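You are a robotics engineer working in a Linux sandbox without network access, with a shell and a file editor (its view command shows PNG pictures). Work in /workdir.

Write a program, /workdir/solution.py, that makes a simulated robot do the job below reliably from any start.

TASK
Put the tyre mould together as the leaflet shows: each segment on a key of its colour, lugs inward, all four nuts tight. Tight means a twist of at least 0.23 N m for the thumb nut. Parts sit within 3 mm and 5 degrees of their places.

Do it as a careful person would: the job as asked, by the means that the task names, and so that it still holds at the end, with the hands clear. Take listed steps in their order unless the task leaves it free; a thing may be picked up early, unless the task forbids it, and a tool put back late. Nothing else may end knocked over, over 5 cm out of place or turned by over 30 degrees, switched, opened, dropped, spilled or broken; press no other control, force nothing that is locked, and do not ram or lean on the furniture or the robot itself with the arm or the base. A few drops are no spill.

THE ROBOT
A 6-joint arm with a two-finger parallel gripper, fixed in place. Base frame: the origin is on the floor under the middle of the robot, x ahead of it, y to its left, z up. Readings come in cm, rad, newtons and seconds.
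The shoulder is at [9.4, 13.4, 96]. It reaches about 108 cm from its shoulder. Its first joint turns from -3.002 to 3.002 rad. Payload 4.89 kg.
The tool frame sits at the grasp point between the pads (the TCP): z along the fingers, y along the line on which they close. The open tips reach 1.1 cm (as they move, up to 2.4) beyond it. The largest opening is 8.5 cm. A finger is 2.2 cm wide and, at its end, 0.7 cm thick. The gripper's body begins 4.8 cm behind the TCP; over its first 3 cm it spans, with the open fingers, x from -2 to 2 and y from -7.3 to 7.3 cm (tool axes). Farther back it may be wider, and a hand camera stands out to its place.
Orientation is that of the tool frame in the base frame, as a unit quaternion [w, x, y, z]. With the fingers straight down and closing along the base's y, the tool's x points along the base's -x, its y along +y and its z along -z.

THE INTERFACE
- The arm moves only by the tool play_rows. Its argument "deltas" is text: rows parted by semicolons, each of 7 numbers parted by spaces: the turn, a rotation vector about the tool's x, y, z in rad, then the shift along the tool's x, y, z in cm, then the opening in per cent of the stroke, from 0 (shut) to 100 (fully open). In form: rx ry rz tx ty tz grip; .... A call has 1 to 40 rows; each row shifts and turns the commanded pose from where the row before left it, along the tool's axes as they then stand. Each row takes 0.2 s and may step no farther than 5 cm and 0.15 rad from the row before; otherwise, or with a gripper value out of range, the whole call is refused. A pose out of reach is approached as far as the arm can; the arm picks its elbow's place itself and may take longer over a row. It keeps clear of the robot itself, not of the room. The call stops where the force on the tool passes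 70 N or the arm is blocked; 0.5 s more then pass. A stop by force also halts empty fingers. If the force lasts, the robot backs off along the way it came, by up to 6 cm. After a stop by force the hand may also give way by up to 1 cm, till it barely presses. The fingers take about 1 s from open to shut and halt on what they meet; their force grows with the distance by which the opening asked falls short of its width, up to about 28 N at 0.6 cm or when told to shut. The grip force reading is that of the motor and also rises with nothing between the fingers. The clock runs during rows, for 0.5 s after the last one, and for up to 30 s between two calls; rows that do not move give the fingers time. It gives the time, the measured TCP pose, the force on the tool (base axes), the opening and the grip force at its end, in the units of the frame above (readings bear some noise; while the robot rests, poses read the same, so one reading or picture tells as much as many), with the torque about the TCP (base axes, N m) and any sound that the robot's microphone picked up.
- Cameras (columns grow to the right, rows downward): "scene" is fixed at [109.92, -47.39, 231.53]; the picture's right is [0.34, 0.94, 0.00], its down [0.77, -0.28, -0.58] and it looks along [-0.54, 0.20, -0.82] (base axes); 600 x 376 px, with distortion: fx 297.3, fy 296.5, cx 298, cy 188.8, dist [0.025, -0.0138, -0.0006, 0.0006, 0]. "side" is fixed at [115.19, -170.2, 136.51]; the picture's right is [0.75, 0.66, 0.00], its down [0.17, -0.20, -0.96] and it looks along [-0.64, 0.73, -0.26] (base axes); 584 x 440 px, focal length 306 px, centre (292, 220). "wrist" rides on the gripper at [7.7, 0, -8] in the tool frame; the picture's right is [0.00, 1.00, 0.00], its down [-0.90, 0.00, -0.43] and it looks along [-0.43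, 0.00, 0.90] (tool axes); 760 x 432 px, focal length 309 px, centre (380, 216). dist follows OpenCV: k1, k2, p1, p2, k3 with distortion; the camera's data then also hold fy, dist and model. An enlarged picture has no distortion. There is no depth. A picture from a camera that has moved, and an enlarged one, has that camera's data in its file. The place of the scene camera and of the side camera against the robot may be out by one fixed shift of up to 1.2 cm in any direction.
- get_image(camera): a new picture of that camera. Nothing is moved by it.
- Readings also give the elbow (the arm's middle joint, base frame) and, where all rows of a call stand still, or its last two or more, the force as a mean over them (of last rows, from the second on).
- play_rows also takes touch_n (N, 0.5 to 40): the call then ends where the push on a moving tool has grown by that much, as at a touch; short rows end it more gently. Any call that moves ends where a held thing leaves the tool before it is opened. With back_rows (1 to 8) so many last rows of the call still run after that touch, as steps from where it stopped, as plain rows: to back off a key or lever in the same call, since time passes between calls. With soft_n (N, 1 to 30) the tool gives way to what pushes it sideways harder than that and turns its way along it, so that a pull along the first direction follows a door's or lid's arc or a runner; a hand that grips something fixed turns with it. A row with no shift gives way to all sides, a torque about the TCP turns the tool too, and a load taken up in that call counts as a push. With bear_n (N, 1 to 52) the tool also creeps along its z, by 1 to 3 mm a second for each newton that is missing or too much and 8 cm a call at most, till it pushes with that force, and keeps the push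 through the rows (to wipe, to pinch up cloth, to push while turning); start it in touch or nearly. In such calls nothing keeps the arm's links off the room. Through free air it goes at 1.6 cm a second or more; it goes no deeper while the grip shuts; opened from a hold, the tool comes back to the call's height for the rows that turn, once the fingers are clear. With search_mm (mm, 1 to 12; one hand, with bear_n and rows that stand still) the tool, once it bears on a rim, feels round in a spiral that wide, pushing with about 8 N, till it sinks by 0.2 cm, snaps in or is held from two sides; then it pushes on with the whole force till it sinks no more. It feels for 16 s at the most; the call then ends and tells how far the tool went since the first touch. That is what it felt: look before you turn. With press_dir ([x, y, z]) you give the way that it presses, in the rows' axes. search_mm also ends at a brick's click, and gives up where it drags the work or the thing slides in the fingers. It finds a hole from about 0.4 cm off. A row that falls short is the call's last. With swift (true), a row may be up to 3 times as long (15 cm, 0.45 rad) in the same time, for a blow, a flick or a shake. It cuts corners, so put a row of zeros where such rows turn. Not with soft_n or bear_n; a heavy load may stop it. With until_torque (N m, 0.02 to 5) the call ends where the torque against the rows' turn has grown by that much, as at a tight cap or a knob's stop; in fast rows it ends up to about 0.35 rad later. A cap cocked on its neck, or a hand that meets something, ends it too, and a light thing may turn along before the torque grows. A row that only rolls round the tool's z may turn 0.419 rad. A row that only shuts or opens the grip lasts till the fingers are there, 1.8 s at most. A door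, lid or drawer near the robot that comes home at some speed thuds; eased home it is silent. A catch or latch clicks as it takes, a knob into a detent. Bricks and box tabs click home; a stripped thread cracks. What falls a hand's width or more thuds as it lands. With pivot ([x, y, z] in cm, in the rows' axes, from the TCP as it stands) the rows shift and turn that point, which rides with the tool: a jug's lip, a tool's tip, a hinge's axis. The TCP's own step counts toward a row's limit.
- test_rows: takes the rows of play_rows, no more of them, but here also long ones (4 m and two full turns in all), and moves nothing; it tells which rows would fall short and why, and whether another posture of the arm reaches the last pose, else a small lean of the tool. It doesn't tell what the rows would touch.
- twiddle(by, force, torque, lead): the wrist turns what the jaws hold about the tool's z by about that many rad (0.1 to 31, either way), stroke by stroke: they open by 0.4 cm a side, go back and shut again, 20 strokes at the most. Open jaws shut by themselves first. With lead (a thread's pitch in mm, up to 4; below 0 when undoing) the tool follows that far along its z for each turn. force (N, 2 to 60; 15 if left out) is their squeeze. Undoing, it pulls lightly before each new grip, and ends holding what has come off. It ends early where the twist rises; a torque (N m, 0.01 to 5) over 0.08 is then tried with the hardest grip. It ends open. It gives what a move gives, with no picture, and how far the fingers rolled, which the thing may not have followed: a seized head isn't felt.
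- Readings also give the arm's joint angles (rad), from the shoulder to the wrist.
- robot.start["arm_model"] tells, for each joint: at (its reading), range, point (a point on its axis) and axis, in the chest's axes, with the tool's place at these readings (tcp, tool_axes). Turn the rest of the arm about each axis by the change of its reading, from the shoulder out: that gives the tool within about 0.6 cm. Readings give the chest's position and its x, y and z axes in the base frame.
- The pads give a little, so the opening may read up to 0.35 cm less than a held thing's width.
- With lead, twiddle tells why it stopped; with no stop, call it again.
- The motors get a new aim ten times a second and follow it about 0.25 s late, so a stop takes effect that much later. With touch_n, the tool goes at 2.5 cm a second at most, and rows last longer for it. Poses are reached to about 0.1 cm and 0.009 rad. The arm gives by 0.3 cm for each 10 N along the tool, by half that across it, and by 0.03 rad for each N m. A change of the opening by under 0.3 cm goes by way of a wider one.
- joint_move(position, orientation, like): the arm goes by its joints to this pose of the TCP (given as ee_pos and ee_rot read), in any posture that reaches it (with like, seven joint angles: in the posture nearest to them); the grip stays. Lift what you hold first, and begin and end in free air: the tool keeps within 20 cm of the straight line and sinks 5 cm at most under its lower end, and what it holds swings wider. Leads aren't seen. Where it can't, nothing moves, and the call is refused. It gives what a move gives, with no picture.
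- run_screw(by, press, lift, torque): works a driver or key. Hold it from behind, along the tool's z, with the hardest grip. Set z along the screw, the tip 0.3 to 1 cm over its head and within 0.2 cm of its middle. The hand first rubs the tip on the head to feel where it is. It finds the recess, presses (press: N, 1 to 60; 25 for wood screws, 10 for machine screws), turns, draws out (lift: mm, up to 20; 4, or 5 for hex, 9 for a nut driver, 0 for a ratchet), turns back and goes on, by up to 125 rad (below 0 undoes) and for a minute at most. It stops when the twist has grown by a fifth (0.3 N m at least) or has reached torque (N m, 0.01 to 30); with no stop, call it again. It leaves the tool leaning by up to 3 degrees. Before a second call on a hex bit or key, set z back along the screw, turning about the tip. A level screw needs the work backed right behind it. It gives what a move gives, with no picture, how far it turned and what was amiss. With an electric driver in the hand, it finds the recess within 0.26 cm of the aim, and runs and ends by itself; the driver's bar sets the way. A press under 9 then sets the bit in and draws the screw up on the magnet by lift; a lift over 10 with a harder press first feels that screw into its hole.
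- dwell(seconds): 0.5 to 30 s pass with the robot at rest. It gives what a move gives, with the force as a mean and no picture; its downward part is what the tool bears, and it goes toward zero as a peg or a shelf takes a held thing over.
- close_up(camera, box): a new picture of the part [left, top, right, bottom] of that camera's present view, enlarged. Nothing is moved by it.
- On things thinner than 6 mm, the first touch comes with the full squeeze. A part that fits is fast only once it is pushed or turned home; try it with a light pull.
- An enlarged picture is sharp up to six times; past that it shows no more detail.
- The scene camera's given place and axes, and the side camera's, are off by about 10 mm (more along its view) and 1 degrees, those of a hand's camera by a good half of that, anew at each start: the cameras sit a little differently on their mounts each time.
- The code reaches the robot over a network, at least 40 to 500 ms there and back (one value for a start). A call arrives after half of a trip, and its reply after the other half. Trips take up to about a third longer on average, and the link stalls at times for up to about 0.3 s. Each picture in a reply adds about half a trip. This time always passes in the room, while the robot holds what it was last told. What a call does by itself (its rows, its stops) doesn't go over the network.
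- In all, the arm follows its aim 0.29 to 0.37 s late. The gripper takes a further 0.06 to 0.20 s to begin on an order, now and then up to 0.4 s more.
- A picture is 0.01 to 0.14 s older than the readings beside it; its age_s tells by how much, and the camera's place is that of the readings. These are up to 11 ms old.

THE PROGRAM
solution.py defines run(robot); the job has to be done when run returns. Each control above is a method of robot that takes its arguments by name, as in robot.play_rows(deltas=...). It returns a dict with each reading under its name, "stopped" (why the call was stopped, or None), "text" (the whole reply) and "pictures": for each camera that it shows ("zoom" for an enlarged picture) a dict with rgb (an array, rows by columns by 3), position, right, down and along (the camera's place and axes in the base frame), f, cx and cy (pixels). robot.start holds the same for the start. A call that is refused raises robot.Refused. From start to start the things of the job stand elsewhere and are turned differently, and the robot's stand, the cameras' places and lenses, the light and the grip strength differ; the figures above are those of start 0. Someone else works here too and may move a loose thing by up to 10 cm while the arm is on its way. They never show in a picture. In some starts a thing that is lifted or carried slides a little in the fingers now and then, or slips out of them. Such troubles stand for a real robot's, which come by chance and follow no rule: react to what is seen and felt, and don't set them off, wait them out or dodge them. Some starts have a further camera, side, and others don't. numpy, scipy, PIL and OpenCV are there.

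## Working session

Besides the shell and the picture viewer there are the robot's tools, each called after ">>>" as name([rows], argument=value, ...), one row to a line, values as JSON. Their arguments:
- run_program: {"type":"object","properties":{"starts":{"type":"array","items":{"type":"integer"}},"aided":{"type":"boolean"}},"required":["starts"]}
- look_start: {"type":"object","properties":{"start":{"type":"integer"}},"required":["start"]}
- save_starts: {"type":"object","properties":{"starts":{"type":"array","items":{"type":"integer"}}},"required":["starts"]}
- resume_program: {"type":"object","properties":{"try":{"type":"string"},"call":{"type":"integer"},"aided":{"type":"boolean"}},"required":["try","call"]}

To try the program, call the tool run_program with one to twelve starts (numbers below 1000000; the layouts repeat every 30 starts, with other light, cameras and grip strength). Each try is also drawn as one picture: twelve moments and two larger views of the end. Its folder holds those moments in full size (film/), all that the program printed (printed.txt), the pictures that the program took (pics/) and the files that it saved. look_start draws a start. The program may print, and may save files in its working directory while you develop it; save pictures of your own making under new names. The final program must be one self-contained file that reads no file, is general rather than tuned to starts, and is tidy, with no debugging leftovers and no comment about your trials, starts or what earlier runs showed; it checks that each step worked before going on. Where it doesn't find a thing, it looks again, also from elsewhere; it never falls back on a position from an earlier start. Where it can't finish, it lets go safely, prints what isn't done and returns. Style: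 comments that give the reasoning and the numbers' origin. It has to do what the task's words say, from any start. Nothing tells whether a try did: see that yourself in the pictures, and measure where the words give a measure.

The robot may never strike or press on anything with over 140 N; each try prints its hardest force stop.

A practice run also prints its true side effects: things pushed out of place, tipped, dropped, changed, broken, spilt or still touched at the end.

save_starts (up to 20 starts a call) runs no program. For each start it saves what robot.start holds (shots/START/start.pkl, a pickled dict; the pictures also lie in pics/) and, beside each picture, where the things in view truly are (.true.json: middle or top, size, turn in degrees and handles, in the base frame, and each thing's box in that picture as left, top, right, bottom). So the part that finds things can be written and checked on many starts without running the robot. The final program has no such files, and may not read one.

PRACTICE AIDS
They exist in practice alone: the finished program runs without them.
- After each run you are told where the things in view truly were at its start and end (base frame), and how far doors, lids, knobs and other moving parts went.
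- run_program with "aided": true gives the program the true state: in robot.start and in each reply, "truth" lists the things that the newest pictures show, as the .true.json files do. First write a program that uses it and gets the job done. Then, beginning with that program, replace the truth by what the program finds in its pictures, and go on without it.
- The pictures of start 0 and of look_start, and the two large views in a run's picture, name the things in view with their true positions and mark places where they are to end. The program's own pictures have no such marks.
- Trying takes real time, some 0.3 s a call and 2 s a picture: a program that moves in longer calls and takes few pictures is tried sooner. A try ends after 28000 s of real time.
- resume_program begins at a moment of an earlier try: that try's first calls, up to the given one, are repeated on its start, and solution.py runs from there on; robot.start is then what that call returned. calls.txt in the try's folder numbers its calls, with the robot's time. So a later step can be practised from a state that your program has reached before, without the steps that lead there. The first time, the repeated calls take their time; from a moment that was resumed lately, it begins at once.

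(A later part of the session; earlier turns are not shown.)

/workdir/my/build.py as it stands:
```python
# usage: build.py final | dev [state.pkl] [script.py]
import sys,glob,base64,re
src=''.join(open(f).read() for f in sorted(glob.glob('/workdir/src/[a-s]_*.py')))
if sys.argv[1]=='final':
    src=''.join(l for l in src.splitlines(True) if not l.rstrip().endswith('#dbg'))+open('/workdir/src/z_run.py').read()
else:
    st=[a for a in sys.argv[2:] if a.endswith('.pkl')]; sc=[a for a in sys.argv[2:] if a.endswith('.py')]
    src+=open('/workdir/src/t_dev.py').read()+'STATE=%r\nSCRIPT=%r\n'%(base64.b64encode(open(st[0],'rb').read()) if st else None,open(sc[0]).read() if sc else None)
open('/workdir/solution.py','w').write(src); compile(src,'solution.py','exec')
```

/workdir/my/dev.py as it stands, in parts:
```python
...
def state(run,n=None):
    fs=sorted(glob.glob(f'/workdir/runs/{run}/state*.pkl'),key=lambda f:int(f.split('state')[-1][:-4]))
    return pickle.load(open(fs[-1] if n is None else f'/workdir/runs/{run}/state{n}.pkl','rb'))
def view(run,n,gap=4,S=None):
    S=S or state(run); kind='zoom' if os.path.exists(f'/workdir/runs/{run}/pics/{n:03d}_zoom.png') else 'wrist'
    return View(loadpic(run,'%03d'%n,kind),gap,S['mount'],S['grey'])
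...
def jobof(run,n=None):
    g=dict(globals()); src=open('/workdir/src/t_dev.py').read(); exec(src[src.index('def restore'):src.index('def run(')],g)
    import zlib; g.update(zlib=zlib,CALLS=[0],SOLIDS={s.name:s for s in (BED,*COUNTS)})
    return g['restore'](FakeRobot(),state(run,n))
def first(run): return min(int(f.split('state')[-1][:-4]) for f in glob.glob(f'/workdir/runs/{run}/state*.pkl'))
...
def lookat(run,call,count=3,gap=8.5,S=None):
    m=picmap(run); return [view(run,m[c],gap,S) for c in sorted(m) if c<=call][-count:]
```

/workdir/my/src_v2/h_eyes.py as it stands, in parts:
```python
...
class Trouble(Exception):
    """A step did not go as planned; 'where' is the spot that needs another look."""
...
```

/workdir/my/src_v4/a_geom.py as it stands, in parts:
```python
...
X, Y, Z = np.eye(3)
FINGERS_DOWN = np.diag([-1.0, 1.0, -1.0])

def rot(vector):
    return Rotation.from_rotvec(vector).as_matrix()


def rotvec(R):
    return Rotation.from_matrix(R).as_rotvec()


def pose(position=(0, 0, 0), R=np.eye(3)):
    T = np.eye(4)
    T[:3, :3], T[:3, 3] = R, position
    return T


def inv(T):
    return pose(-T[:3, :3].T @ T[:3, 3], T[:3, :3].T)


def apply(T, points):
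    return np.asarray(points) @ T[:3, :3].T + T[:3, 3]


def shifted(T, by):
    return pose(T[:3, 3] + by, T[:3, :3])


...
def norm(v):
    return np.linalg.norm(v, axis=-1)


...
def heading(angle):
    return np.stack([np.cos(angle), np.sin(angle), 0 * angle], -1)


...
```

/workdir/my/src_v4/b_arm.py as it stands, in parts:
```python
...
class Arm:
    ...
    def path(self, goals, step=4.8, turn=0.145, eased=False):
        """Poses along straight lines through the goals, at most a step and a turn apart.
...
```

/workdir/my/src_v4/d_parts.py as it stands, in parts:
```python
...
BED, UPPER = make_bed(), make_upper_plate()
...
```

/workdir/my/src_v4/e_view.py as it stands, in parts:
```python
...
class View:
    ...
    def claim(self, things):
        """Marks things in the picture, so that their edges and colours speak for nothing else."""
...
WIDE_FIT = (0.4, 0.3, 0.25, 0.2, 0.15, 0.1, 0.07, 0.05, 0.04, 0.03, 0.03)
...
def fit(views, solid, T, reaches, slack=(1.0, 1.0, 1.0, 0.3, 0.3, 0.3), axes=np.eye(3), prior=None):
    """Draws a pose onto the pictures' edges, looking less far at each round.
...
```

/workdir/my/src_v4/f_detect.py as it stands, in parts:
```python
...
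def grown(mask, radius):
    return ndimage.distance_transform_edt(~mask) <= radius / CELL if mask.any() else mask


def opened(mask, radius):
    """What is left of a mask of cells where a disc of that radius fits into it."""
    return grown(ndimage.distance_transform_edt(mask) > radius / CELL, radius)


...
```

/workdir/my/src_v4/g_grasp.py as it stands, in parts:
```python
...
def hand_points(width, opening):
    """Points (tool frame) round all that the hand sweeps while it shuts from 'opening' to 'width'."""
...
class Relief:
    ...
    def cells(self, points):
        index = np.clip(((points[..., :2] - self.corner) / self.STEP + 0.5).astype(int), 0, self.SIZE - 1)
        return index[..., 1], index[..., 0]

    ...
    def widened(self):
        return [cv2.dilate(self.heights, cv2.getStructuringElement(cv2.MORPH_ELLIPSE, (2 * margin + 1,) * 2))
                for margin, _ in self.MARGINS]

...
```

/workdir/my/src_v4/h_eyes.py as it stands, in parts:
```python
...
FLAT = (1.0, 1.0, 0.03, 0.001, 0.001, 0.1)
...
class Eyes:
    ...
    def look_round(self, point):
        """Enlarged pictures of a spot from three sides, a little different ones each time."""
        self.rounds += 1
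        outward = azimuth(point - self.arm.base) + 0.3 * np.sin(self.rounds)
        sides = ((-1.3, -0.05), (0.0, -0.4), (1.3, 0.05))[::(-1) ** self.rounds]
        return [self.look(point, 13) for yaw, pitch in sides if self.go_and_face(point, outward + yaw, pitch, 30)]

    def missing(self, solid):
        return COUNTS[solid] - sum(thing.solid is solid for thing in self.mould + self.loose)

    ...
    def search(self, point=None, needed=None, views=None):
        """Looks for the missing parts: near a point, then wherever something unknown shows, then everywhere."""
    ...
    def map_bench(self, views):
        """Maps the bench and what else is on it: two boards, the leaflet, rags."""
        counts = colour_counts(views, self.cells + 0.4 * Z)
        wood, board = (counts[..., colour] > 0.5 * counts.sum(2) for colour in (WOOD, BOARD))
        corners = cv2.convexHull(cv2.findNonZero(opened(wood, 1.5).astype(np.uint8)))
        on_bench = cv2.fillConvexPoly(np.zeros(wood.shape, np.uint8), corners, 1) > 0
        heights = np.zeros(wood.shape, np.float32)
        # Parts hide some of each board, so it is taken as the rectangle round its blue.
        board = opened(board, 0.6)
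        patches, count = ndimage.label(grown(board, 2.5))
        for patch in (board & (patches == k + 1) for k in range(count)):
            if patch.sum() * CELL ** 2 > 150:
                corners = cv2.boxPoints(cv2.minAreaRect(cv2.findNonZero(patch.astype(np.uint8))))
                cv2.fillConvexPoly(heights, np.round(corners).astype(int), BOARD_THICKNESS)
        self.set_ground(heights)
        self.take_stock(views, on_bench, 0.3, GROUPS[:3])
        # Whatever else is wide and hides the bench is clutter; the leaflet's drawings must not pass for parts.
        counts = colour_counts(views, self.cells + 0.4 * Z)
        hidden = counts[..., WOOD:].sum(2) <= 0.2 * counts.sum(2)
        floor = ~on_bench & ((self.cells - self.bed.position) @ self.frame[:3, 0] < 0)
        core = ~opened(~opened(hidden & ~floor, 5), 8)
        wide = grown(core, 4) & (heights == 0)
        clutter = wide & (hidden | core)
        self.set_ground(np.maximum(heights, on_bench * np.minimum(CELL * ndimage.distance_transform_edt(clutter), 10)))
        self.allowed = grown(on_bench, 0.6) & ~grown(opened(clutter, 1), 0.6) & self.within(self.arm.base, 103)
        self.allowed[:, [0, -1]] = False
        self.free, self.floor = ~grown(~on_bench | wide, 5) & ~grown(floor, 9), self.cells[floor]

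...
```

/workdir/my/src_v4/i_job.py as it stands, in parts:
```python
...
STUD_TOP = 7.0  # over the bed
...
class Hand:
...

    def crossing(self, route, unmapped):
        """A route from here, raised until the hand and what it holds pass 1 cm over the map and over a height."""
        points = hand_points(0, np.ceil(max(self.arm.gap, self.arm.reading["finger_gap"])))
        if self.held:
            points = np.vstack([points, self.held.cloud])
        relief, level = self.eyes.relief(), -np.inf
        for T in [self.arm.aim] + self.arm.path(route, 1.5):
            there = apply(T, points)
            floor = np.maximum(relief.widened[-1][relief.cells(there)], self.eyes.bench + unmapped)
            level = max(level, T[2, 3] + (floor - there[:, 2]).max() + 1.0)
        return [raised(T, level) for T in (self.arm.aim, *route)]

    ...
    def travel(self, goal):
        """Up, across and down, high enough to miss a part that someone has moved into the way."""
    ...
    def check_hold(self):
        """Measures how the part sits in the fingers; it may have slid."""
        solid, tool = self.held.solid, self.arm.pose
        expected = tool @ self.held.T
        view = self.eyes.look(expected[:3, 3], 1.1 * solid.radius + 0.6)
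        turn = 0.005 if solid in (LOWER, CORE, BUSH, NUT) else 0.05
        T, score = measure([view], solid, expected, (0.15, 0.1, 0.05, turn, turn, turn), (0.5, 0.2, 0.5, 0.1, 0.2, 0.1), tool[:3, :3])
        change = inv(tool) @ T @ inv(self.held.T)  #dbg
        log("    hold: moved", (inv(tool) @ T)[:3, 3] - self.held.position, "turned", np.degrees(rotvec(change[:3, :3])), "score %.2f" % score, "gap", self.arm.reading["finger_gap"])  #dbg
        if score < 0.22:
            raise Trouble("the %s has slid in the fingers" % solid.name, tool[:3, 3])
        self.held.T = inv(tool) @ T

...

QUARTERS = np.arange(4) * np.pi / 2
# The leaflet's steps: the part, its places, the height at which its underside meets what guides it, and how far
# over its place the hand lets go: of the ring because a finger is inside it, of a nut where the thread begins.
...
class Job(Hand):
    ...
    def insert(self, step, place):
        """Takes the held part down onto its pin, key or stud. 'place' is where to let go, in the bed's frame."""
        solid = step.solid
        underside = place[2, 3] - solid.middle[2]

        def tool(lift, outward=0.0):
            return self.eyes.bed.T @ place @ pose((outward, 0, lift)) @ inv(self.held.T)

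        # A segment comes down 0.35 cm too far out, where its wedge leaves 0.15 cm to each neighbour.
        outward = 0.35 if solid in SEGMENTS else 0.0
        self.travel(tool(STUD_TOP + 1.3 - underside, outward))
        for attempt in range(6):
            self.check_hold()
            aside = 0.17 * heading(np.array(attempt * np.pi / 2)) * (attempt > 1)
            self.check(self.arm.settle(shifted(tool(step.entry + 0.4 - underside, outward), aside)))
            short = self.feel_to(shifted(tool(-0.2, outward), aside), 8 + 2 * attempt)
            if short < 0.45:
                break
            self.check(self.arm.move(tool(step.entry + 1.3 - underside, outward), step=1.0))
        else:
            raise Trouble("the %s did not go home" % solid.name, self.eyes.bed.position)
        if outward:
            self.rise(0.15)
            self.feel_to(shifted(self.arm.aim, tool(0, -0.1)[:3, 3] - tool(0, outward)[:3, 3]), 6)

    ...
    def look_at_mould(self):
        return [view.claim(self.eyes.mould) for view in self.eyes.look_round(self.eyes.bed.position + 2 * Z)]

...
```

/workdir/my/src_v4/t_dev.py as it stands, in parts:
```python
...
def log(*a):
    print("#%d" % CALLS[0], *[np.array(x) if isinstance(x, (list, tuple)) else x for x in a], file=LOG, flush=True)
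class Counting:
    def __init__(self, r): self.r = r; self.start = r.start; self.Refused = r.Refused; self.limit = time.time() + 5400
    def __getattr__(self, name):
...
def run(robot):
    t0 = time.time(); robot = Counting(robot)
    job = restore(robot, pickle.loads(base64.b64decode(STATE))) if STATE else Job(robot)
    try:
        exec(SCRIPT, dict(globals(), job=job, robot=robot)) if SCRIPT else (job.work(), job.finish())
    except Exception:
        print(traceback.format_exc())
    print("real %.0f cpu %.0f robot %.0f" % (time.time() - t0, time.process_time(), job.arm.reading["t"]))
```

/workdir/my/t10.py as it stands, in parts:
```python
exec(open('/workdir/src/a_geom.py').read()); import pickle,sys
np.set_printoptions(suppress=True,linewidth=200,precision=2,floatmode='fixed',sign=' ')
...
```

View /workdir/my/a.png

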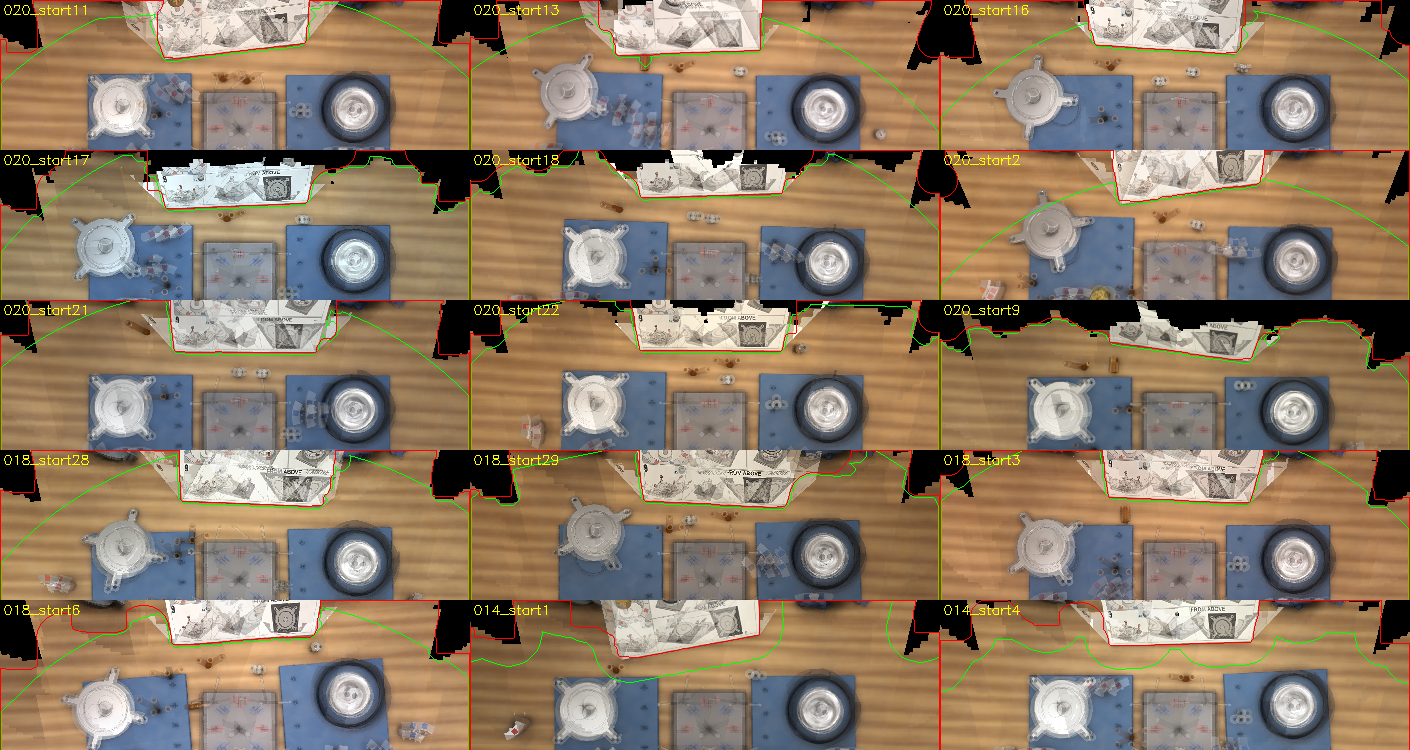

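```bash
cd /workdir; python3 - <<'E'
def sub(f,a,b):
    s=open(f).read(); assert s.count(a)==1,(f,a,s.count(a)); open(f,'w').write(s.replace(a,b))
H='src/h_eyes.py'; J='src/i_job.py'
sub(H,'''        wide = grown(core, 4) & (heights == 0)
        clutter = wide & (hidden | core)
''','''        wide = grown(core, 4) & (heights == 0)
        # A square of 7.5 cm fits into the leaflet's corners, but not into a part that lies against its foot.
        clutter = wide & (core | ndimage.binary_opening(wide & ~opened(~hidden, 1.2), np.ones((25, 25))))
''')
sub(H,"~grown(opened(clutter, 1), 0.6)","~grown(clutter, 0.6)")
sub(H,'''    def missing(self, solid):''','''    def follow_bed(self, views):
        """The bed stands loose, so a part that caught on it may have dragged it: a pose that fits clearly better is taken."""
        starts = [shifted(self.bed.T, shift) @ pose(R=rot(turn * Z)) for shift in (0 * Z, *2 * heading(QUARTERS)) for turn in (-0.08, 0.08)]
        T, score = max((fit(views, BED, start, (1.2, 0.9, 0.6) + WIDE_FIT, FLAT) for start in starts), key=lambda pair: pair[1])
        log("    bed: moved", T[:3, 3] - self.bed.position, "%.1f deg" % np.degrees(rotvec(T[:3, :3] @ self.bed.T[:3, :3].T)[2]), "score %.2f for %.2f" % (score, fit(views, BED, self.bed.T, WIDE_FIT[-1:], FLAT)[1]))  #dbg
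        if score > 1.3 * fit(views, BED, self.bed.T, WIDE_FIT[-1:], FLAT)[1] + 0.03:
            self.bed.T = shifted(T, (self.bed.position - T[:3, 3]) * Z)

    def missing(self, solid):''')
sub(J,"QUARTERS = np.arange(4) * np.pi / 2\n","")
sub('src/a_geom.py',"FINGERS_DOWN = np","QUARTERS = np.arange(4) * np.pi / 2\nFINGERS_DOWN = np")
sub(J,'''        return [view.claim(self.eyes.mould) for view in self.eyes.look_round(self.eyes.bed.position + 2 * Z)]''',
'''        views = self.eyes.look_round(self.eyes.bed.position + 2 * Z)
        self.eyes.follow_bed(views)
        return [view.claim(self.eyes.mould) for view in views]''')
sub(J,'''    def crossing(self, route, unmapped):
        """A route from here, raised until the hand and what it holds pass 1 cm over the map and over a height."""
        points = hand_points(0, np.ceil(max(self.arm.gap, self.arm.reading["finger_gap"])))
        if self.held:
            points = np.vstack([points, self.held.cloud])
        relief, level = self.eyes.relief(), -np.inf
        for T in [self.arm.aim] + self.arm.path(route, 1.5):
            there = apply(T, points)
            floor = np.maximum(relief.widened[-1][relief.cells(there)], self.eyes.bench + unmapped)
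            level = max(level, T[2, 3] + (floor - there[:, 2]).max() + 1.0)
''','''    def headroom(self):
        """For each point of the held part, the room to leave under it: it may sag by 1 cm and tip by 0.15 rad."""
        return 2.0 + 0.15 * norm(self.held.cloud)

    def crossing(self, route, unmapped):
        """A route from here, raised until the hand and what it holds pass clear over the map and over a height."""
        points = hand_points(0, np.ceil(max(self.arm.gap, self.arm.reading["finger_gap"])))
        room = np.ones(len(points))
        if self.held:
            points, room = np.vstack([points, self.held.cloud]), np.append(room, self.headroom())
        relief, level = self.eyes.relief(), -np.inf
        for T in [self.arm.aim] + self.arm.path(route, 1.5):
            there = apply(T, points)
            floor = np.maximum(relief.widened[-1][relief.cells(there)], self.eyes.bench + unmapped)
            level = max(level, T[2, 3] + (floor + room - there[:, 2]).max())
''')
sub(J,"self.travel(tool(STUD_TOP + 1.3 - underside, outward))","self.travel(tool(STUD_TOP + self.headroom().max() - 1 - underside, outward))")
sub(J,'''        change = inv(tool) @ T @ inv(self.held.T)  #dbg
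''','''        change = inv(tool) @ T @ inv(self.held.T)
''')
sub(J,'''        if score < 0.22:
            raise Trouble("the %s has slid''','''        # A fit far from what was expected may be a chance likeness, so it has to show more of the part's edges.
        far = norm(T[:3, 3] - expected[:3, 3]) > 0.4 or norm(rotvec(change[:3, :3])) > 0.1
        if score < (0.42 if far else 0.22):
            raise Trouble("the %s has slid''')
sub('src/t_dev.py','''print("real %.0f cpu %.0f robot %.0f" % (time.time() - t0, time.process_time(), job.arm.reading["t"]))''','''import resource; print("real %.0f cpu %.0f robot %.0f MB %.0f" % (time.time() - t0, time.process_time(), job.arm.reading["t"], resource.getrusage(0).ru_maxrss / 1024))''')
sub('src/t_dev.py','time.time() + 5400','time.time() + 7000')
E
grep -h "hold:" runs/018*/log.txt runs/020*/log.txt | python3 -c "
import sys,re,numpy as np
for l in sys.stdin:
    v=[np.array(x.split(),float) for x in re.findall(r'\[(.*?)\]',l)]; s=float(re.search(r'score ([\d.]+)',l)[1])
    if np.linalg.norm(v[0])>.3 or np.linalg.norm(v[1])>3.5 or s<.3: print(re.sub(' +',' ',l.strip()))
"; grep -n -A28 'closing ring$' runs/020_start18/log.txt | cut -c1-170 | head -60
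```

```text
#386 hold: moved [-0.03 -0.1 0.72] turned [-1.79 -4.77 -5.22] score 0.12 gap 5.73
#437 hold: moved [0.05 0.02 0.04] turned [-3.31 1.88 -0.24] score 0.38 gap 6.65
#473 hold: moved [ 0.08 -0.21 0.46] turned [ 1.38 -5.08 -5.21] score 0.11 gap 5.75
#505 hold: moved [-0.15 0.03 0.41] turned [-1.78 -0.2 2.03] score 0.67 gap 1.29
#359 hold: moved [0.09 0.06 0.46] turned [-1.39 0.6 0.29] score 0.62 gap 1.28
#390 hold: moved [-0.03 0.02 0.32] turned [ 0.1 0.83 -0.12] score 0.70 gap 1.65
#502 hold: moved [-0.21 -0.06 0.36] turned [ 0.75 -8.36 -0.74] score 0.80 gap 1.67
#459 hold: moved [0.06 0.08 0.35] turned [-2.01 0.26 2.44] score 0.62 gap 1.23
#708 hold: moved [ 0.18 0.04 -0.3 ] turned [-0.7 -1.92 0.72] score 0.41 gap 2.72
#255 hold: moved [-0.37 -0.28 -0.25] turned [ -1.18 -15. -0.83] score 0.34 gap 2.36
#514 hold: moved [-0.14 -0.06 0.58] turned [-2.81 0. 0.57] score 0.60 gap 1.26
#497 hold: moved [0.08 0. 0.48] turned [-1.56 -0.91 -0.69] score 0.71 gap 1.25
#707 hold: moved [-0.27 -0.01 0.17] turned [-0.28 -5.45 0.19] score 0.58 gap 2.68
#416 hold: moved [-0.01 0.02 0. ] turned [-1.71 1.31 0.06] score 0.07 gap 1.78
#519 hold: moved [ 0.06 0.07 -0.05] turned [-3.41 1.23 -0.32] score 0.71 gap 2.93
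#241 hold: moved [ 0.06 -0.01 -0.03] turned [2.46 1.61 2.12] score 0.66 gap 2.94
#277 hold: moved [-0.81 0.03 -0.14] turned [-4.64 -0.97 5.6 ] score 0.15 gap 2.31
#414 hold: moved [ 0.12 -0.02 0.36] turned [1.81 0.08 0.33] score 0.67 gap 1.28
#601 hold: moved [ 0.02 0.02 -0.1 ] turned [-2. -2.9 -0.04] score 0.60 gap 2.8
#423 hold: moved [0.04 0.08 0.33] turned [-1.45 0.08 -0.12] score 0.61 gap 1.27
#389 hold: moved [-0.05 -0.01 0.3 ] turned [-1.12 -0.14 0.84] score 0.65 gap 1.26
#504 hold: moved [-0.07 -0.03 0.34] turned [-0.12 0.27 0.04] score 0.59 gap 4.0
#243 hold: moved [ 0.17 0. -0.27] turned [-0.92 1.8 -0.11] score 0.65 gap 2.9
#523 hold: moved [-0.04 0.04 -0.01] turned [ 0.2 -3.65 -0.96] score 0.71 gap 1.69
#574 hold: moved [ 0.17 0.06 -0.37] turned [-1.01 0.9 0.07] score 0.50 gap 2.7
#604 hold: moved [ 0.02 0.05 -0.16] turned [-0.94 -4.62 0.09] score 0.44 gap 2.74
134:#402 closing ring
135-#402   pick: cost 1.2 opening 2.7 [77.84 15.15 76.17] lean 0 t 734.6
136-#405     inspect: moved [-0.01 -0.    0.01] tilt 0.2 score 0.75 judged 0.59
137-#410     feel: short 0.10 [-0.07  0.02 -0.1 ] F [ 0.7 -0.5  1.1] 
138-#411     grip: gap 1.28 for 1.20 F [-1.  -0.7  0. ] in hand [ 0.07 -9.41  1.61]
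139-#414     resync [-0.89 -1.17  0.02] [ 30.5  -26.63 -10.  ]
140-#416     hold: moved [-0.01  0.02  0.  ] turned [-1.71  1.31  0.06] score 0.07 gap 1.78
141-#416   TROUBLE the closing ring has slid in the fingers [43.81 44.01 87.09]
142-#418   TROUBLE the closing ring slipped out [51.11 33.17 86.68]
143-#428     sighting: coarse segment off [ 1.11  0.57 -0.08] turned [0.   0.52 2.98] score 0.71 judged 0.73
144-#428     sighting: coarse segment off [-0.09  0.1  -0.09] turned [-2.03 -3.94 -7.58] score 0.29 judged 0.13
145-#428     sighting: coarse segment off [-0.64  0.26 -0.1 ] turned [-0.23 -9.01  2.47] score 0.44 judged 0.48
146-#428     sighting: coarse segment off [ 0.14 -0.78 -0.04] turned [-0.59  0.45  2.89] score 0.70 judged 0.73
147-#428     sighting: fine segment off [-0.72 -0.34 -0.1 ] turned [-1.25 -6.49 -3.39] score 0.16 judged 0.08
148-#428     sighting: fine segment off [ 0.66  0.   -0.17] turned [ 1.35 -0.17 -7.05] score 0.38 judged 0.17
149-#428     sighting: fine segment off [-0.69 -0.49 -0.07] turned [-0.02 -0.77  3.17] score 0.35 judged 0.23
150-#428     sighting: fine segment off [ 0.88 -0.28 -0.06] turned [0.53 0.58 3.19] score 0.71 judged 0.73
151-#428     sighting: closing ring off [ 0.04 -0.9   1.  ] turned [-3.59 -1.82  0.  ] score 0.26 judged 0.07
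152-#437   look at [61.23 21.89] 3
153-#437   gone thumb nut [58.42 26.59 75.44]
154-#437   found thumb nut [58.71  9.71 75.89] tilt 2 score 0.64 
155-#437     (not) thumb nut [65.05 21.07 75.33] tilt 56 score 0.34
156-#437   found closing ring [58.36 29.61 78.94] tilt 22 score 0.50 thoroughthorough
157-#437     (not) fine segment [53.69 30.79 82.16] tilt 162 score 0.29
158-#437     (not) coarse segment [49.18 24.57 82.91] tilt 99 score 0.27
159-#461   gone thumb nut [53.23 14.58 75.92]
160-#470   look at [33.45 38.52] 3
161-#470   look at [48.29 89.12] 0
162-#479   look at [16.92 44.11] 3
```

```bash
cd /workdir; cat > my/t27.py <<'E'
exec(open('/workdir/my/dev.py').read())
import re
for run in sys.argv[1:]:
    calls=sorted({int(l.split()[0][1:]) for l in open(f'runs/{run}/log.txt') if 'sighting: closing' in l})
    for c in calls[:2]:
        job=jobof(run,first(run)); e=job.eyes; S=state(run,first(run)); V=lookat(run,c,S=S); t=time.time(); b=e.bed.T.copy()
        print(run,c,end=' '); e.follow_bed(V); print('      took %.1f s'%(time.time()-t),'accepted' if (b!=e.bed.T).any() else '')
E
python3 my/t27.py 020_start18 020_start11 020_start13 020_start17 020_start2 020_start9 018_start6 | paste - -
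```

```text
020_start18 428     bed: moved [-0.959  0.636 -0.066] 3.2 deg score 0.38 for 0.08	      took 1.0 s accepted
020_start11 475     bed: moved [ 0.004 -0.013  0.003] 0.0 deg score 0.42 for 0.42	      took 0.9 s 
020_start13 530     bed: moved [ 0.002  0.009 -0.017] -0.0 deg score 0.40 for 0.39	      took 0.8 s 
020_start17 445     bed: moved [-0.    -0.014 -0.007] 0.0 deg score 0.40 for 0.40	      took 0.8 s 
020_start2 430     bed: moved [ 0.022 -0.019  0.002] -0.0 deg score 0.40 for 0.39	      took 0.8 s 
020_start9 447     bed: moved [-0.002 -0.004 -0.018] 0.0 deg score 0.38 for 0.37	      took 0.7 s 
018_start6 425     bed: moved [-0.002 -0.003 -0.011] -0.0 deg score 0.39 for 0.39	      took 0.8 s 
```

```bash
cd /workdir; grep -h -i "twiddle" runs/014_start1/log.txt runs/014_start1/printed.txt 2>/dev/null | cut -c1-600 | head -14; grep twiddle runs/014_start1/calls.txt
```

```text
#436     twiddle: {'stopped': None, 't': 864.8, 'ee_pos': [65.66, 31.13, 84.49], 'ee_rot': [0.007, 0.925, 0.379, -0.003], 'wrist_force': [-0.1, 0.4, -0.4], 'mean force': [0.09, 0.16, -0.02], 'ft_torque': [-0.01, 0.03, 0.03], 'finger_gap': 4.22, 'gripper_force': 0.0, 'fingers rolled': 18.326, 'strokes': 7} z -0.3265391400478279
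#437     twiddle: {'stopped': None, 't': 928.9, 'ee_pos': [65.72, 31.18, 84.21], 'ee_rot': [0.001, 0.924, 0.383, -0.002], 'wrist_force': [-0.6, -0.8, 0.4], 'mean force': [0.14, -0.11, -0.04], 'ft_torque': [0.02, -0.01, 0.0], 'finger_gap': 4.16, 'gripper_force': 0.1, 'fingers rolled': 15.708, 'strokes': 6} z -0.606539140047829
#438     twiddle: {'stopped': 'the twist at the wrist rose to the torque asked for', 't': 964.6, 'ee_pos': [65.71, 31.18, 84.18], 'ee_rot': [-0.003, -0.347, 0.938, -0.006], 'wrist_force': [-0.4, 0.0, -1.3], 'mean force': [0.09, 0.0, 0.03], 'ft_torque': [-0.03, 0.01, -0.01], 'finger_gap': 4.12, 'gripper_force': 0.1, 'fingers rolled': 3.979, 'strokes': 4} z -0.636539140047816
#468     twiddle: {'stopped': None, 't': 1074.6, 'ee_pos': [54.2, 19.86, 84.65], 'ee_rot': [0.007, 0.955, 0.297, -0.002], 'wrist_force': [0.5, -0.2, 0.4], 'mean force': [-0.01, 0.16, 0.1], 'ft_torque': [-0.02, 0.04, 0.01], 'finger_gap': 4.18, 'gripper_force': 0.1, 'fingers rolled': 18.5, 'strokes': 7} z -0.1665391400478171
#469     twiddle: {'stopped': None, 't': 1138.4, 'ee_pos': [54.19, 19.8, 84.37], 'ee_rot': [-0.002, 0.956, 0.294, -0.004], 'wrist_force': [-0.1, -0.6, -0.4], 'mean force': [-0.22, 0.02, -0.15], 'ft_torque': [0.0, 0.02, -0.01], 'finger_gap': 4.17, 'gripper_force': 0.0, 'fingers rolled': 15.708, 'strokes': 6} z -0.44653914004781825
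#470     twiddle: {'stopped': 'the twist at the wrist rose to the torque asked for', 't': 1174.9, 'ee_pos': [54.19, 19.83, 84.33], 'ee_rot': [-0.003, 0.184, 0.983, -0.002], 'wrist_force': [0.3, -0.7, 0.3], 'mean force': [0.2, 0.14, -0.05], 'ft_torque': [0.03, 0.0, 0.02], 'finger_gap': 4.12, 'gripper_force': 0.1, 'fingers rolled': 3.648, 'strokes': 4} z -0.4865391400478245
#500     twiddle: {'stopped': None, 't': 1285.6, 'ee_pos': [42.87, 31.33, 84.47], 'ee_rot': [0.004, 0.91, 0.415, -0.001], 'wrist_force': [0.8, 0.9, -0.8], 'mean force': [-0.06, 0.11, -0.16], 'ft_torque': [0.04, -0.04, 0.02], 'finger_gap': 4.12, 'gripper_force': 0.0, 'fingers rolled': 18.5, 'strokes': 7} z -0.34653914004782393
#501     twiddle: {'stopped': None, 't': 1349.7, 'ee_pos': [42.93, 31.32, 84.28], 'ee_rot': [-0.003, 0.909, 0.416, -0.006], 'wrist_force': [-0.2, 0.4, 0.6], 'mean force': [0.07, -0.07, 0.15], 'ft_torque': [-0.01, -0.01, 0.05], 'finger_gap': 4.12, 'gripper_force': 0.1, 'fingers rolled': 15.708, 'strokes': 6} z -0.5365391400478217
#502     twiddle: {'stopped': 'the twist at the wrist rose to the torque asked for', 't': 1384.4, 'ee_pos': [42.85, 31.3, 84.24], 'ee_rot': [-0.006, -0.106, 0.994, -0.001], 'wrist_force': [-0.5, 0.6, 0.8], 'mean force': [-0.1, -0.01, 0.07], 'ft_torque': [-0.01, 0.05, -0.01], 'finger_gap': 4.14, 'gripper_force': 0.1, 'fingers rolled': 3.543, 'strokes': 4} z -0.5765391400478279
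#550     twiddle: {'stopped': None, 't': 1526.3, 'ee_pos': [54.38, 42.64, 84.45], 'ee_rot': [0.006, 0.87, 0.492, -0.004], 'wrist_force': [-0.2, 0.1, -0.8], 'mean force': [0.03, 0.13, -0.03], 'ft_torque': [0.02, -0.01, -0.02], 'finger_gap': 4.21, 'gripper_force': 0.1, 'fingers rolled': 18.326, 'strokes': 7} z -0.36653914004781996
#551     twiddle: {'stopped': None, 't': 1588.2, 'ee_pos': [54.4, 42.67, 84.17], 'ee_rot': [0.0, 0.869, 0.494, -0.01], 'wrist_force': [0.5, 0.3, 0.1], 'mean force': [0.13, 0.01, 0.05], 'ft_torque': [0.03, 0.01, 0.0], 'finger_gap': 4.21, 'gripper_force': 0.1, 'fingers rolled': 15.708, 'strokes': 6} z -0.6465391400478211
#552     twiddle: {'stopped': 'the twist at the wrist rose to the torque asked for', 't': 1624.0, 'ee_pos': [54.38, 42.65, 84.16], 'ee_rot': [-0.009, -0.45, 0.893, -0.005], 'wrist_force': [-0.2, -0.3, 0.0], 'mean force': [-0.24, 0.09, 0.21], 'ft_torque': [0.05, 0.04, -0.04], 'finger_gap': 4.23, 'gripper_force': 0.1, 'fingers rolled': 3.997, 'strokes': 4} z -0.6565391400478262
436 864.8 s twiddle
437 928.9 s twiddle
438 964.6 s twiddle
468 1074.6 s twiddle
469 1138.4 s twiddle
470 1174.9 s twiddle
500 1285.6 s twiddle
501 1349.7 s twiddle
502 1384.4 s twiddle
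550 1526.3 s twiddle
551 1588.2 s twiddle
552 1624.0 s twiddle
```

```bash
cd /workdir; python3 my/build.py dev
```

```text
(no output)
```

>>> run_program(starts=[0,5,7,8,10,12])

```text
start 0: the program ran to its end; ended at 1868 s after 1759 calls; force stops 0; side effects: none; picture: runs/021_start0/film.png
truly, at the start (base frame, cm): keyed bed middle [60.1, 38.9, 78.4], turned -45.0 degrees; lower sidewall plate middle [88.4, 18.7, 75.9], turned -45.0 degrees; bead core middle [49.9, 63.1, 75.9], turned 132.0 degrees; closing ring middle [88.4, 18.7, 76.0], turned -45.0 degrees; upper sidewall plate middle [41.0, 74.9, 76.6], turned 42.0 degrees; coarse tread segment middle [18.2, 70.1, 76.2], turned 3.0 degrees; fine tread segment middle [68.8, 12.5, 77.0], turned 74.0 degrees; coarse tread segment middle [41.2, 51.0, 77.0], turned -27.0 degrees; fine tread segment middle [82.6, 4.9, 77.0], turned -45.0 degrees; coarse tread segment middle [21.6, 50.7, 76.7], turned -174.0 degrees; fine tread segment middle [81.6, -6.0, 76.7], turned 139.0 degrees; coarse tread segment middle [29.8, 43.4, 76.8], turned -136.0 degrees; fine tread segment middle [96.2, 6.3, 76.2], turned -123.0 degrees; distance bush middle [58.5, 59.0, 77.0], turned -98.0 degrees; distance bush middle [58.1, 67.2, 76.2], turned 114.0 degrees; distance bush middle [28.5, 64.7, 77.0], turned -7.0 degrees
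truly, at the end (base frame, cm): keyed bed middle [60.1, 38.9, 78.4], turned -45.0 degrees; lower sidewall plate middle [60.1, 38.9, 76.9], turned -30.0 degrees; bead core middle [60.1, 38.9, 79.1], turned 81.0 degrees; closing ring middle [60.3, 39.0, 79.2], turned -25.0 degrees; upper sidewall plate middle [41.0, 74.9, 76.6], turned 42.0 degrees; coarse tread segment middle [65.2, 44.0, 78.0], turned -45.0 degrees; fine tread segment middle [53.0, 38.9, 78.0], turned 90.0 degrees; coarse tread segment middle [55.1, 44.0, 78.0], turned 46.0 degrees; fine tread segment middle [67.3, 38.9, 78.0], turned -90.0 degrees; coarse tread segment middle [55.0, 33.8, 78.0], turned 136.0 degrees; fine tread segment middle [60.1, 31.8, 78.0], turned -180.0 degrees; coarse tread segment middle [65.2, 33.8, 78.0], turned -135.0 degrees; fine tread segment middle [60.1, 46.1, 78.0], turned 0.0 degrees; distance bush middle [58.5, 59.0, 77.0], turned -98.0 degrees; distance bush middle [58.1, 67.2, 76.2], turned 114.0 degrees; distance bush middle [28.5, 64.7, 77.0], turned -7.0 degrees
Trouble: the fine segment slipped out
Trouble: the fine segment slipped out
Trouble: the closing ring is not in its place
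Trouble: no closing ring was found
Trouble: no closing ring was found
Not done: 1 x closing ring, 4 x bush, 1 x upper plate, 4 x thumb nut, tightening the nuts
real 1820 cpu 264 robot 1868 MB 528

start 5: the program ran to its end; ended at 2209 s after 722 calls; force stops 0; side effects: none; picture: runs/021_start5/film.png
truly, at the start (base frame, cm): keyed bed middle [49.5, 35.4, 78.4], turned -45.0 degrees; lower sidewall plate middle [77.8, 15.1, 75.9], turned -45.0 degrees; bead core middle [41.6, 19.7, 75.1], turned -154.0 degrees; closing ring middle [77.8, 15.1, 76.0], turned -45.0 degrees; upper sidewall plate middle [33.2, 69.4, 76.5], turned -124.0 degrees; coarse tread segment middle [9.5, 69.1, 76.2], turned 4.0 degrees; fine tread segment middle [65.7, 30.2, 77.0], turned 24.0 degrees; coarse tread segment middle [2.1, 62.2, 76.2], turned -151.0 degrees; fine tread segment middle [65.5, 6.9, 77.0], turned -25.0 degrees; coarse tread segment middle [14.5, 58.3, 77.0], turned 64.0 degrees; fine tread segment middle [73.1, -4.0, 77.0], turned 82.0 degrees; coarse tread segment middle [38.9, 46.9, 77.0], turned 66.0 degrees; fine tread segment middle [46.7, 10.5, 76.2], turned 129.0 degrees; distance bush middle [45.2, 55.2, 77.0], turned 65.0 degrees; distance bush middle [37.2, 53.9, 77.0], turned -162.0 degrees; distance bush middle [28.0, 31.8, 76.2], turned -178.0 degrees
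truly, at the end (base frame, cm): keyed bed middle [49.5, 35.4, 78.4], turned -45.0 degrees; lower sidewall plate middle [49.5, 35.3, 76.9], turned -36.0 degrees; bead core middle [49.5, 35.4, 79.1], turned -151.0 degrees; closing ring middle [49.4, 35.4, 77.0], turned -30.0 degrees; upper sidewall plate middle [49.5, 35.4, 81.5], turned -135.0 degrees; coarse tread segment middle [54.5, 40.4, 78.0], turned -44.0 degrees; fine tread segment middle [49.5, 42.6, 78.0], turned 1.0 degrees; coarse tread segment middle [54.5, 30.3, 78.0], turned -135.0 degrees; coarse tread segment middle [44.4, 30.3, 78.0], turned 135.0 degrees; fine tread segment middle [42.3, 35.3, 78.0], turned 90.0 degrees; coarse tread segment middle [44.5, 40.4, 78.0], turned 45.0 degrees; fine tread segment middle [49.5, 28.2, 78.0], turned -180.0 degrees; distance bush middle [49.5, 46.7, 78.0], turned 90.0 degrees; distance bush middle [49.5, 24.0, 78.0], turned -173.0 degrees; distance bush middle [38.1, 35.3, 78.0], turned 156.0 degrees; thumb nut middle [60.9, 35.4, 81.8], turned -102.0 degrees
Trouble: a nut did not come tight
The mould is together, and all four nuts are tight.
real 2777 cpu 94 robot 2209 MB 459

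start 7: the program ran to its end; ended at 1919 s after 711 calls; force stops 0; side effects: none; picture: runs/021_start7/film.png
truly, at the start (base frame, cm): keyed bed middle [54.3, 39.4, 78.4], turned -46.0 degrees; lower sidewall plate middle [81.3, 18.7, 75.9], turned -45.0 degrees; bead core middle [35.7, 33.5, 75.1], turned -16.0 degrees; closing ring middle [81.3, 18.7, 76.0], turned -45.0 degrees; upper sidewall plate middle [37.0, 76.5, 76.3], turned 176.0 degrees; coarse tread segment middle [6.5, 64.1, 76.2], turned 38.0 degrees; fine tread segment middle [68.8, 11.6, 77.0], turned -45.0 degrees; coarse tread segment middle [25.6, 45.3, 77.0], turned -134.0 degrees; fine tread segment middle [75.5, 4.9, 77.0], turned -45.0 degrees; coarse tread segment middle [18.2, 56.4, 77.0], turned -22.0 degrees; fine tread segment middle [56.8, 17.8, 77.0], turned -40.0 degrees; coarse tread segment middle [29.2, 55.7, 77.0], turned -37.0 degrees; fine tread segment middle [72.3, -3.5, 77.0], turned 9.0 degrees; distance bush middle [50.5, 63.2, 77.0], turned -73.0 degrees; distance bush middle [64.2, 49.7, 76.2], turned -95.0 degrees; distance bush middle [42.7, 28.3, 76.2], turned -11.0 degrees
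truly, at the end (base frame, cm): keyed bed middle [54.3, 39.4, 78.4], turned -46.0 degrees; lower sidewall plate middle [54.3, 39.4, 76.9], turned -32.0 degrees; bead core middle [54.3, 39.4, 79.1], turned 1.0 degrees; closing ring middle [54.4, 39.4, 77.0], turned -33.0 degrees; upper sidewall plate middle [54.2, 39.3, 81.5], turned 134.0 degrees; coarse tread segment middle [49.1, 34.4, 78.0], turned 134.0 degrees; fine tread segment middle [54.1, 32.2, 78.0], turned 179.0 degrees; coarse tread segment middle [59.2, 34.2, 78.0], turned -137.0 degrees; fine tread segment middle [61.5, 39.2, 78.0], turned -91.0 degrees; coarse tread segment middle [59.5, 44.4, 78.0], turned -46.0 degrees; fine tread segment middle [54.5, 46.5, 78.0], turned -1.0 degrees; coarse tread segment middle [49.3, 44.6, 78.0], turned 44.0 degrees; fine tread segment middle [47.1, 39.6, 78.0], turned 89.0 degrees; distance bush middle [54.5, 50.8, 78.0], turned -38.0 degrees; distance bush middle [65.6, 39.1, 78.0], turned -113.0 degrees; distance bush middle [42.9, 39.7, 78.0], turned -9.0 degrees
The mould is together, and all four nuts are tight.
real 2403 cpu 98 robot 1919 MB 460

start 8: the program ran to its end; ended at 1774 s after 776 calls; force stops 0; side effects: none; picture: runs/021_start8/film.png
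truly, at the start (base frame, cm): keyed bed middle [51.6, 36.2, 78.4], turned -44.0 degrees; lower sidewall plate middle [77.8, 15.1, 75.9], turned -45.0 degrees; bead core middle [35.2, 25.2, 75.1], turned 118.0 degrees; closing ring middle [77.8, 15.1, 76.0], turned -45.0 degrees; upper sidewall plate middle [30.7, 70.4, 76.6], turned -155.0 degrees; coarse tread segment middle [29.8, 40.5, 77.0], turned 147.0 degrees; fine tread segment middle [65.2, 8.1, 77.0], turned -45.0 degrees; coarse tread segment middle [25.5, 35.4, 77.0], turned 135.0 degrees; fine tread segment middle [76.2, -9.2, 76.2], turned -19.0 degrees; coarse tread segment middle [25.4, 49.6, 77.0], turned 37.0 degrees; fine tread segment middle [60.8, 3.7, 77.0], turned -45.0 degrees; coarse tread segment middle [40.0, 49.7, 77.0], turned 93.0 degrees; fine tread segment middle [67.6, -3.0, 77.0], turned -45.0 degrees; distance bush middle [42.4, 18.4, 76.2], turned -21.0 degrees; distance bush middle [43.1, 61.3, 77.0], turned 58.0 degrees; distance bush middle [63.2, 45.7, 76.2], turned 80.0 degrees
truly, at the end (base frame, cm): keyed bed middle [51.6, 36.2, 78.4], turned -44.0 degrees; lower sidewall plate middle [51.6, 36.1, 76.9], turned -41.0 degrees; bead core middle [51.6, 36.2, 79.1], turned 121.0 degrees; closing ring middle [51.6, 36.1, 77.0], turned -25.0 degrees; upper sidewall plate middle [51.6, 36.2, 81.5], turned 136.0 degrees; coarse tread segment middle [46.6, 31.0, 78.0], turned 136.0 degrees; fine tread segment middle [51.7, 29.0, 78.0], turned -178.0 degrees; coarse tread segment middle [56.8, 31.2, 78.0], turned -134.0 degrees; fine tread segment middle [44.5, 36.0, 78.0], turned 91.0 degrees; coarse tread segment middle [56.6, 41.3, 78.0], turned -44.0 degrees; fine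 tread segment middle [58.8, 36.3, 78.0], turned -89.0 degrees; coarse tread segment middle [46.4, 41.1, 78.0], turned 46.0 degrees; distance bush middle [40.2, 35.9, 78.0], turned -176.0 degrees; distance bush middle [51.8, 24.7, 78.0], turned 36.0 degrees; distance bush middle [51.4, 47.6, 78.0], turned 97.0 degrees; thumb nut middle [40.2, 35.9, 81.8], turned 6.0 degrees
Trouble: the fingers did not close on the thumb nut
Trouble: the fingers did not close on the thumb nut
Trouble: the thumb nut slipped out
The mould is together, and all four nuts are tight.
real 2277 cpu 91 robot 1774 MB 452

start 10: the program ran to its end; ended at 3426 s after 841 calls; force stops 0; side effects: none; picture: runs/021_start10/film.png
truly, at the start (base frame, cm): keyed bed middle [46.0, 31.8, 78.4], turned -45.0 degrees; lower sidewall plate middle [74.2, 11.6, 75.9], turned -45.0 degrees; bead core middle [19.1, 32.5, 75.6], turned 134.0 degrees; closing ring middle [74.2, 11.6, 76.0], turned -45.0 degrees; upper sidewall plate middle [29.0, 69.4, 76.4], turned 99.0 degrees; coarse tread segment middle [8.3, 58.6, 76.9], turned -58.0 degrees; fine tread segment middle [39.0, 12.0, 76.2], turned -14.0 degrees; coarse tread segment middle [17.7, 52.1, 77.0], turned -180.0 degrees; fine tread segment middle [68.4, -2.2, 77.0], turned -45.0 degrees; coarse tread segment middle [5.9, 49.2, 77.0], turned -54.0 degrees; fine tread segment middle [67.7, -15.3, 76.2], turned -36.0 degrees; coarse tread segment middle [16.0, 40.5, 77.0], turned 45.0 degrees; fine tread segment middle [74.3, -9.0, 76.2], turned -26.0 degrees; distance bush middle [63.6, 33.6, 76.2], turned -87.0 degrees; distance bush middle [32.4, 48.6, 77.0], turned -166.0 degrees; distance bush middle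 [30.2, 25.1, 76.2], turned 41.0 degrees
truly, at the end (base frame, cm): keyed bed middle [46.0, 31.8, 78.4], turned -45.0 degrees; lower sidewall plate middle [46.0, 31.8, 76.9], turned -44.0 degrees; bead core middle [46.0, 31.8, 79.1], turned 119.0 degrees; closing ring middle [45.9, 31.9, 77.0], turned -16.0 degrees; upper sidewall plate middle [46.0, 31.9, 81.5], turned 45.0 degrees; coarse tread segment middle [51.1, 26.7, 78.0], turned -135.0 degrees; fine tread segment middle [46.0, 24.7, 78.0], turned 180.0 degrees; coarse tread segment middle [40.9, 26.7, 78.0], turned 135.0 degrees; fine tread segment middle [53.2, 31.8, 78.0], turned -90.0 degrees; coarse tread segment middle [51.1, 36.9, 78.0], turned -45.0 degrees; fine tread segment middle [38.8, 31.8, 78.0], turned 90.0 degrees; coarse tread segment middle [40.9, 36.9, 78.0], turned 45.0 degrees; fine tread segment middle [46.0, 39.0, 78.0], turned 0.0 degrees; distance bush middle [57.3, 31.8, 78.0], turned -98.0 degrees; distance bush middle [46.0, 43.2, 78.0], turned -127.0 degrees; distance bush middle [34.6, 31.8, 78.0], turned 37.0 degrees
Trouble: the closing ring slipped out
Trouble: a nut did not come tight
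Trouble: a nut did not come tight
Trouble: a nut did not come tight
The mould is together, and all four nuts are tight.
real 5013 cpu 98 robot 3426 MB 449

start 12: the program ran to its end; ended at 1994 s after 836 calls; force stops 0; side effects: none; picture: runs/021_start12/film.png
truly, at the start (base frame, cm): keyed bed middle [47.2, 33.2, 78.4], turned -43.0 degrees; lower sidewall plate middle [74.2, 11.6, 75.9], turned -45.0 degrees; bead core middle [7.6, 46.0, 75.9], turned 61.0 degrees; closing ring middle [74.2, 11.6, 76.0], turned -45.0 degrees; upper sidewall plate middle [25.0, 65.2, 76.7], turned 41.0 degrees; coarse tread segment middle [3.0, 66.8, 76.2], turned -11.0 degrees; fine tread segment middle [56.2, 5.3, 77.0], turned 0.0 degrees; coarse tread segment middle [18.2, 40.7, 77.0], turned -115.0 degrees; fine tread segment middle [68.4, -2.2, 77.0], turned -45.0 degrees; coarse tread segment middle [34.1, 49.5, 77.0], turned 27.0 degrees; fine tread segment middle [80.3, -6.2, 76.2], turned -131.0 degrees; coarse tread segment middle [31.2, 39.3, 77.0], turned 53.0 degrees; fine tread segment middle [65.7, -11.6, 77.0], turned -85.0 degrees; distance bush middle [46.5, 55.7, 76.2], turned 50.0 degrees; distance bush middle [35.2, 23.5, 76.2], turned 30.0 degrees; thumb nut middle [44.8, 9.0, 75.8], turned 96.0 degrees
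truly, at the end (base frame, cm): keyed bed middle [47.2, 33.2, 78.4], turned -43.0 degrees; lower sidewall plate middle [47.2, 33.2, 76.9], turned -26.0 degrees; bead core middle [47.2, 33.2, 79.1], turned 18.0 degrees; closing ring middle [47.2, 33.3, 77.0], turned -6.0 degrees; upper sidewall plate middle [47.2, 33.3, 81.5], turned -42.0 degrees; coarse tread segment middle [52.1, 38.5, 78.0], turned -43.0 degrees; fine tread segment middle [54.4, 33.5, 78.0], turned -88.0 degrees; coarse tread segment middle [52.5, 28.3, 78.0], turned -133.0 degrees; fine tread segment middle [46.9, 40.4, 78.0], turned 2.0 degrees; coarse tread segment middle [42.3, 27.9, 78.0], turned 138.0 degrees; fine tread segment middle [47.5, 26.1, 78.0], turned -178.0 degrees; coarse tread segment middle [41.9, 38.1, 78.0], turned 47.0 degrees; fine tread segment middle [40.1, 32.9, 78.0], turned 93.0 degrees; distance bush middle [46.7, 44.6, 78.0], turned 79.0 degrees; distance bush middle [35.8, 32.8, 78.0], turned 175.0 degrees; distance bush middle [47.7, 21.9, 78.0], turned 88.0 degrees
Trouble: the coarse segment has slid in the fingers
Trouble: the bush slipped out
Trouble: the bush slipped out
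The mould is together, and all four nuts are tight.
real 2366 cpu 111 robot 1994 MB 476
```

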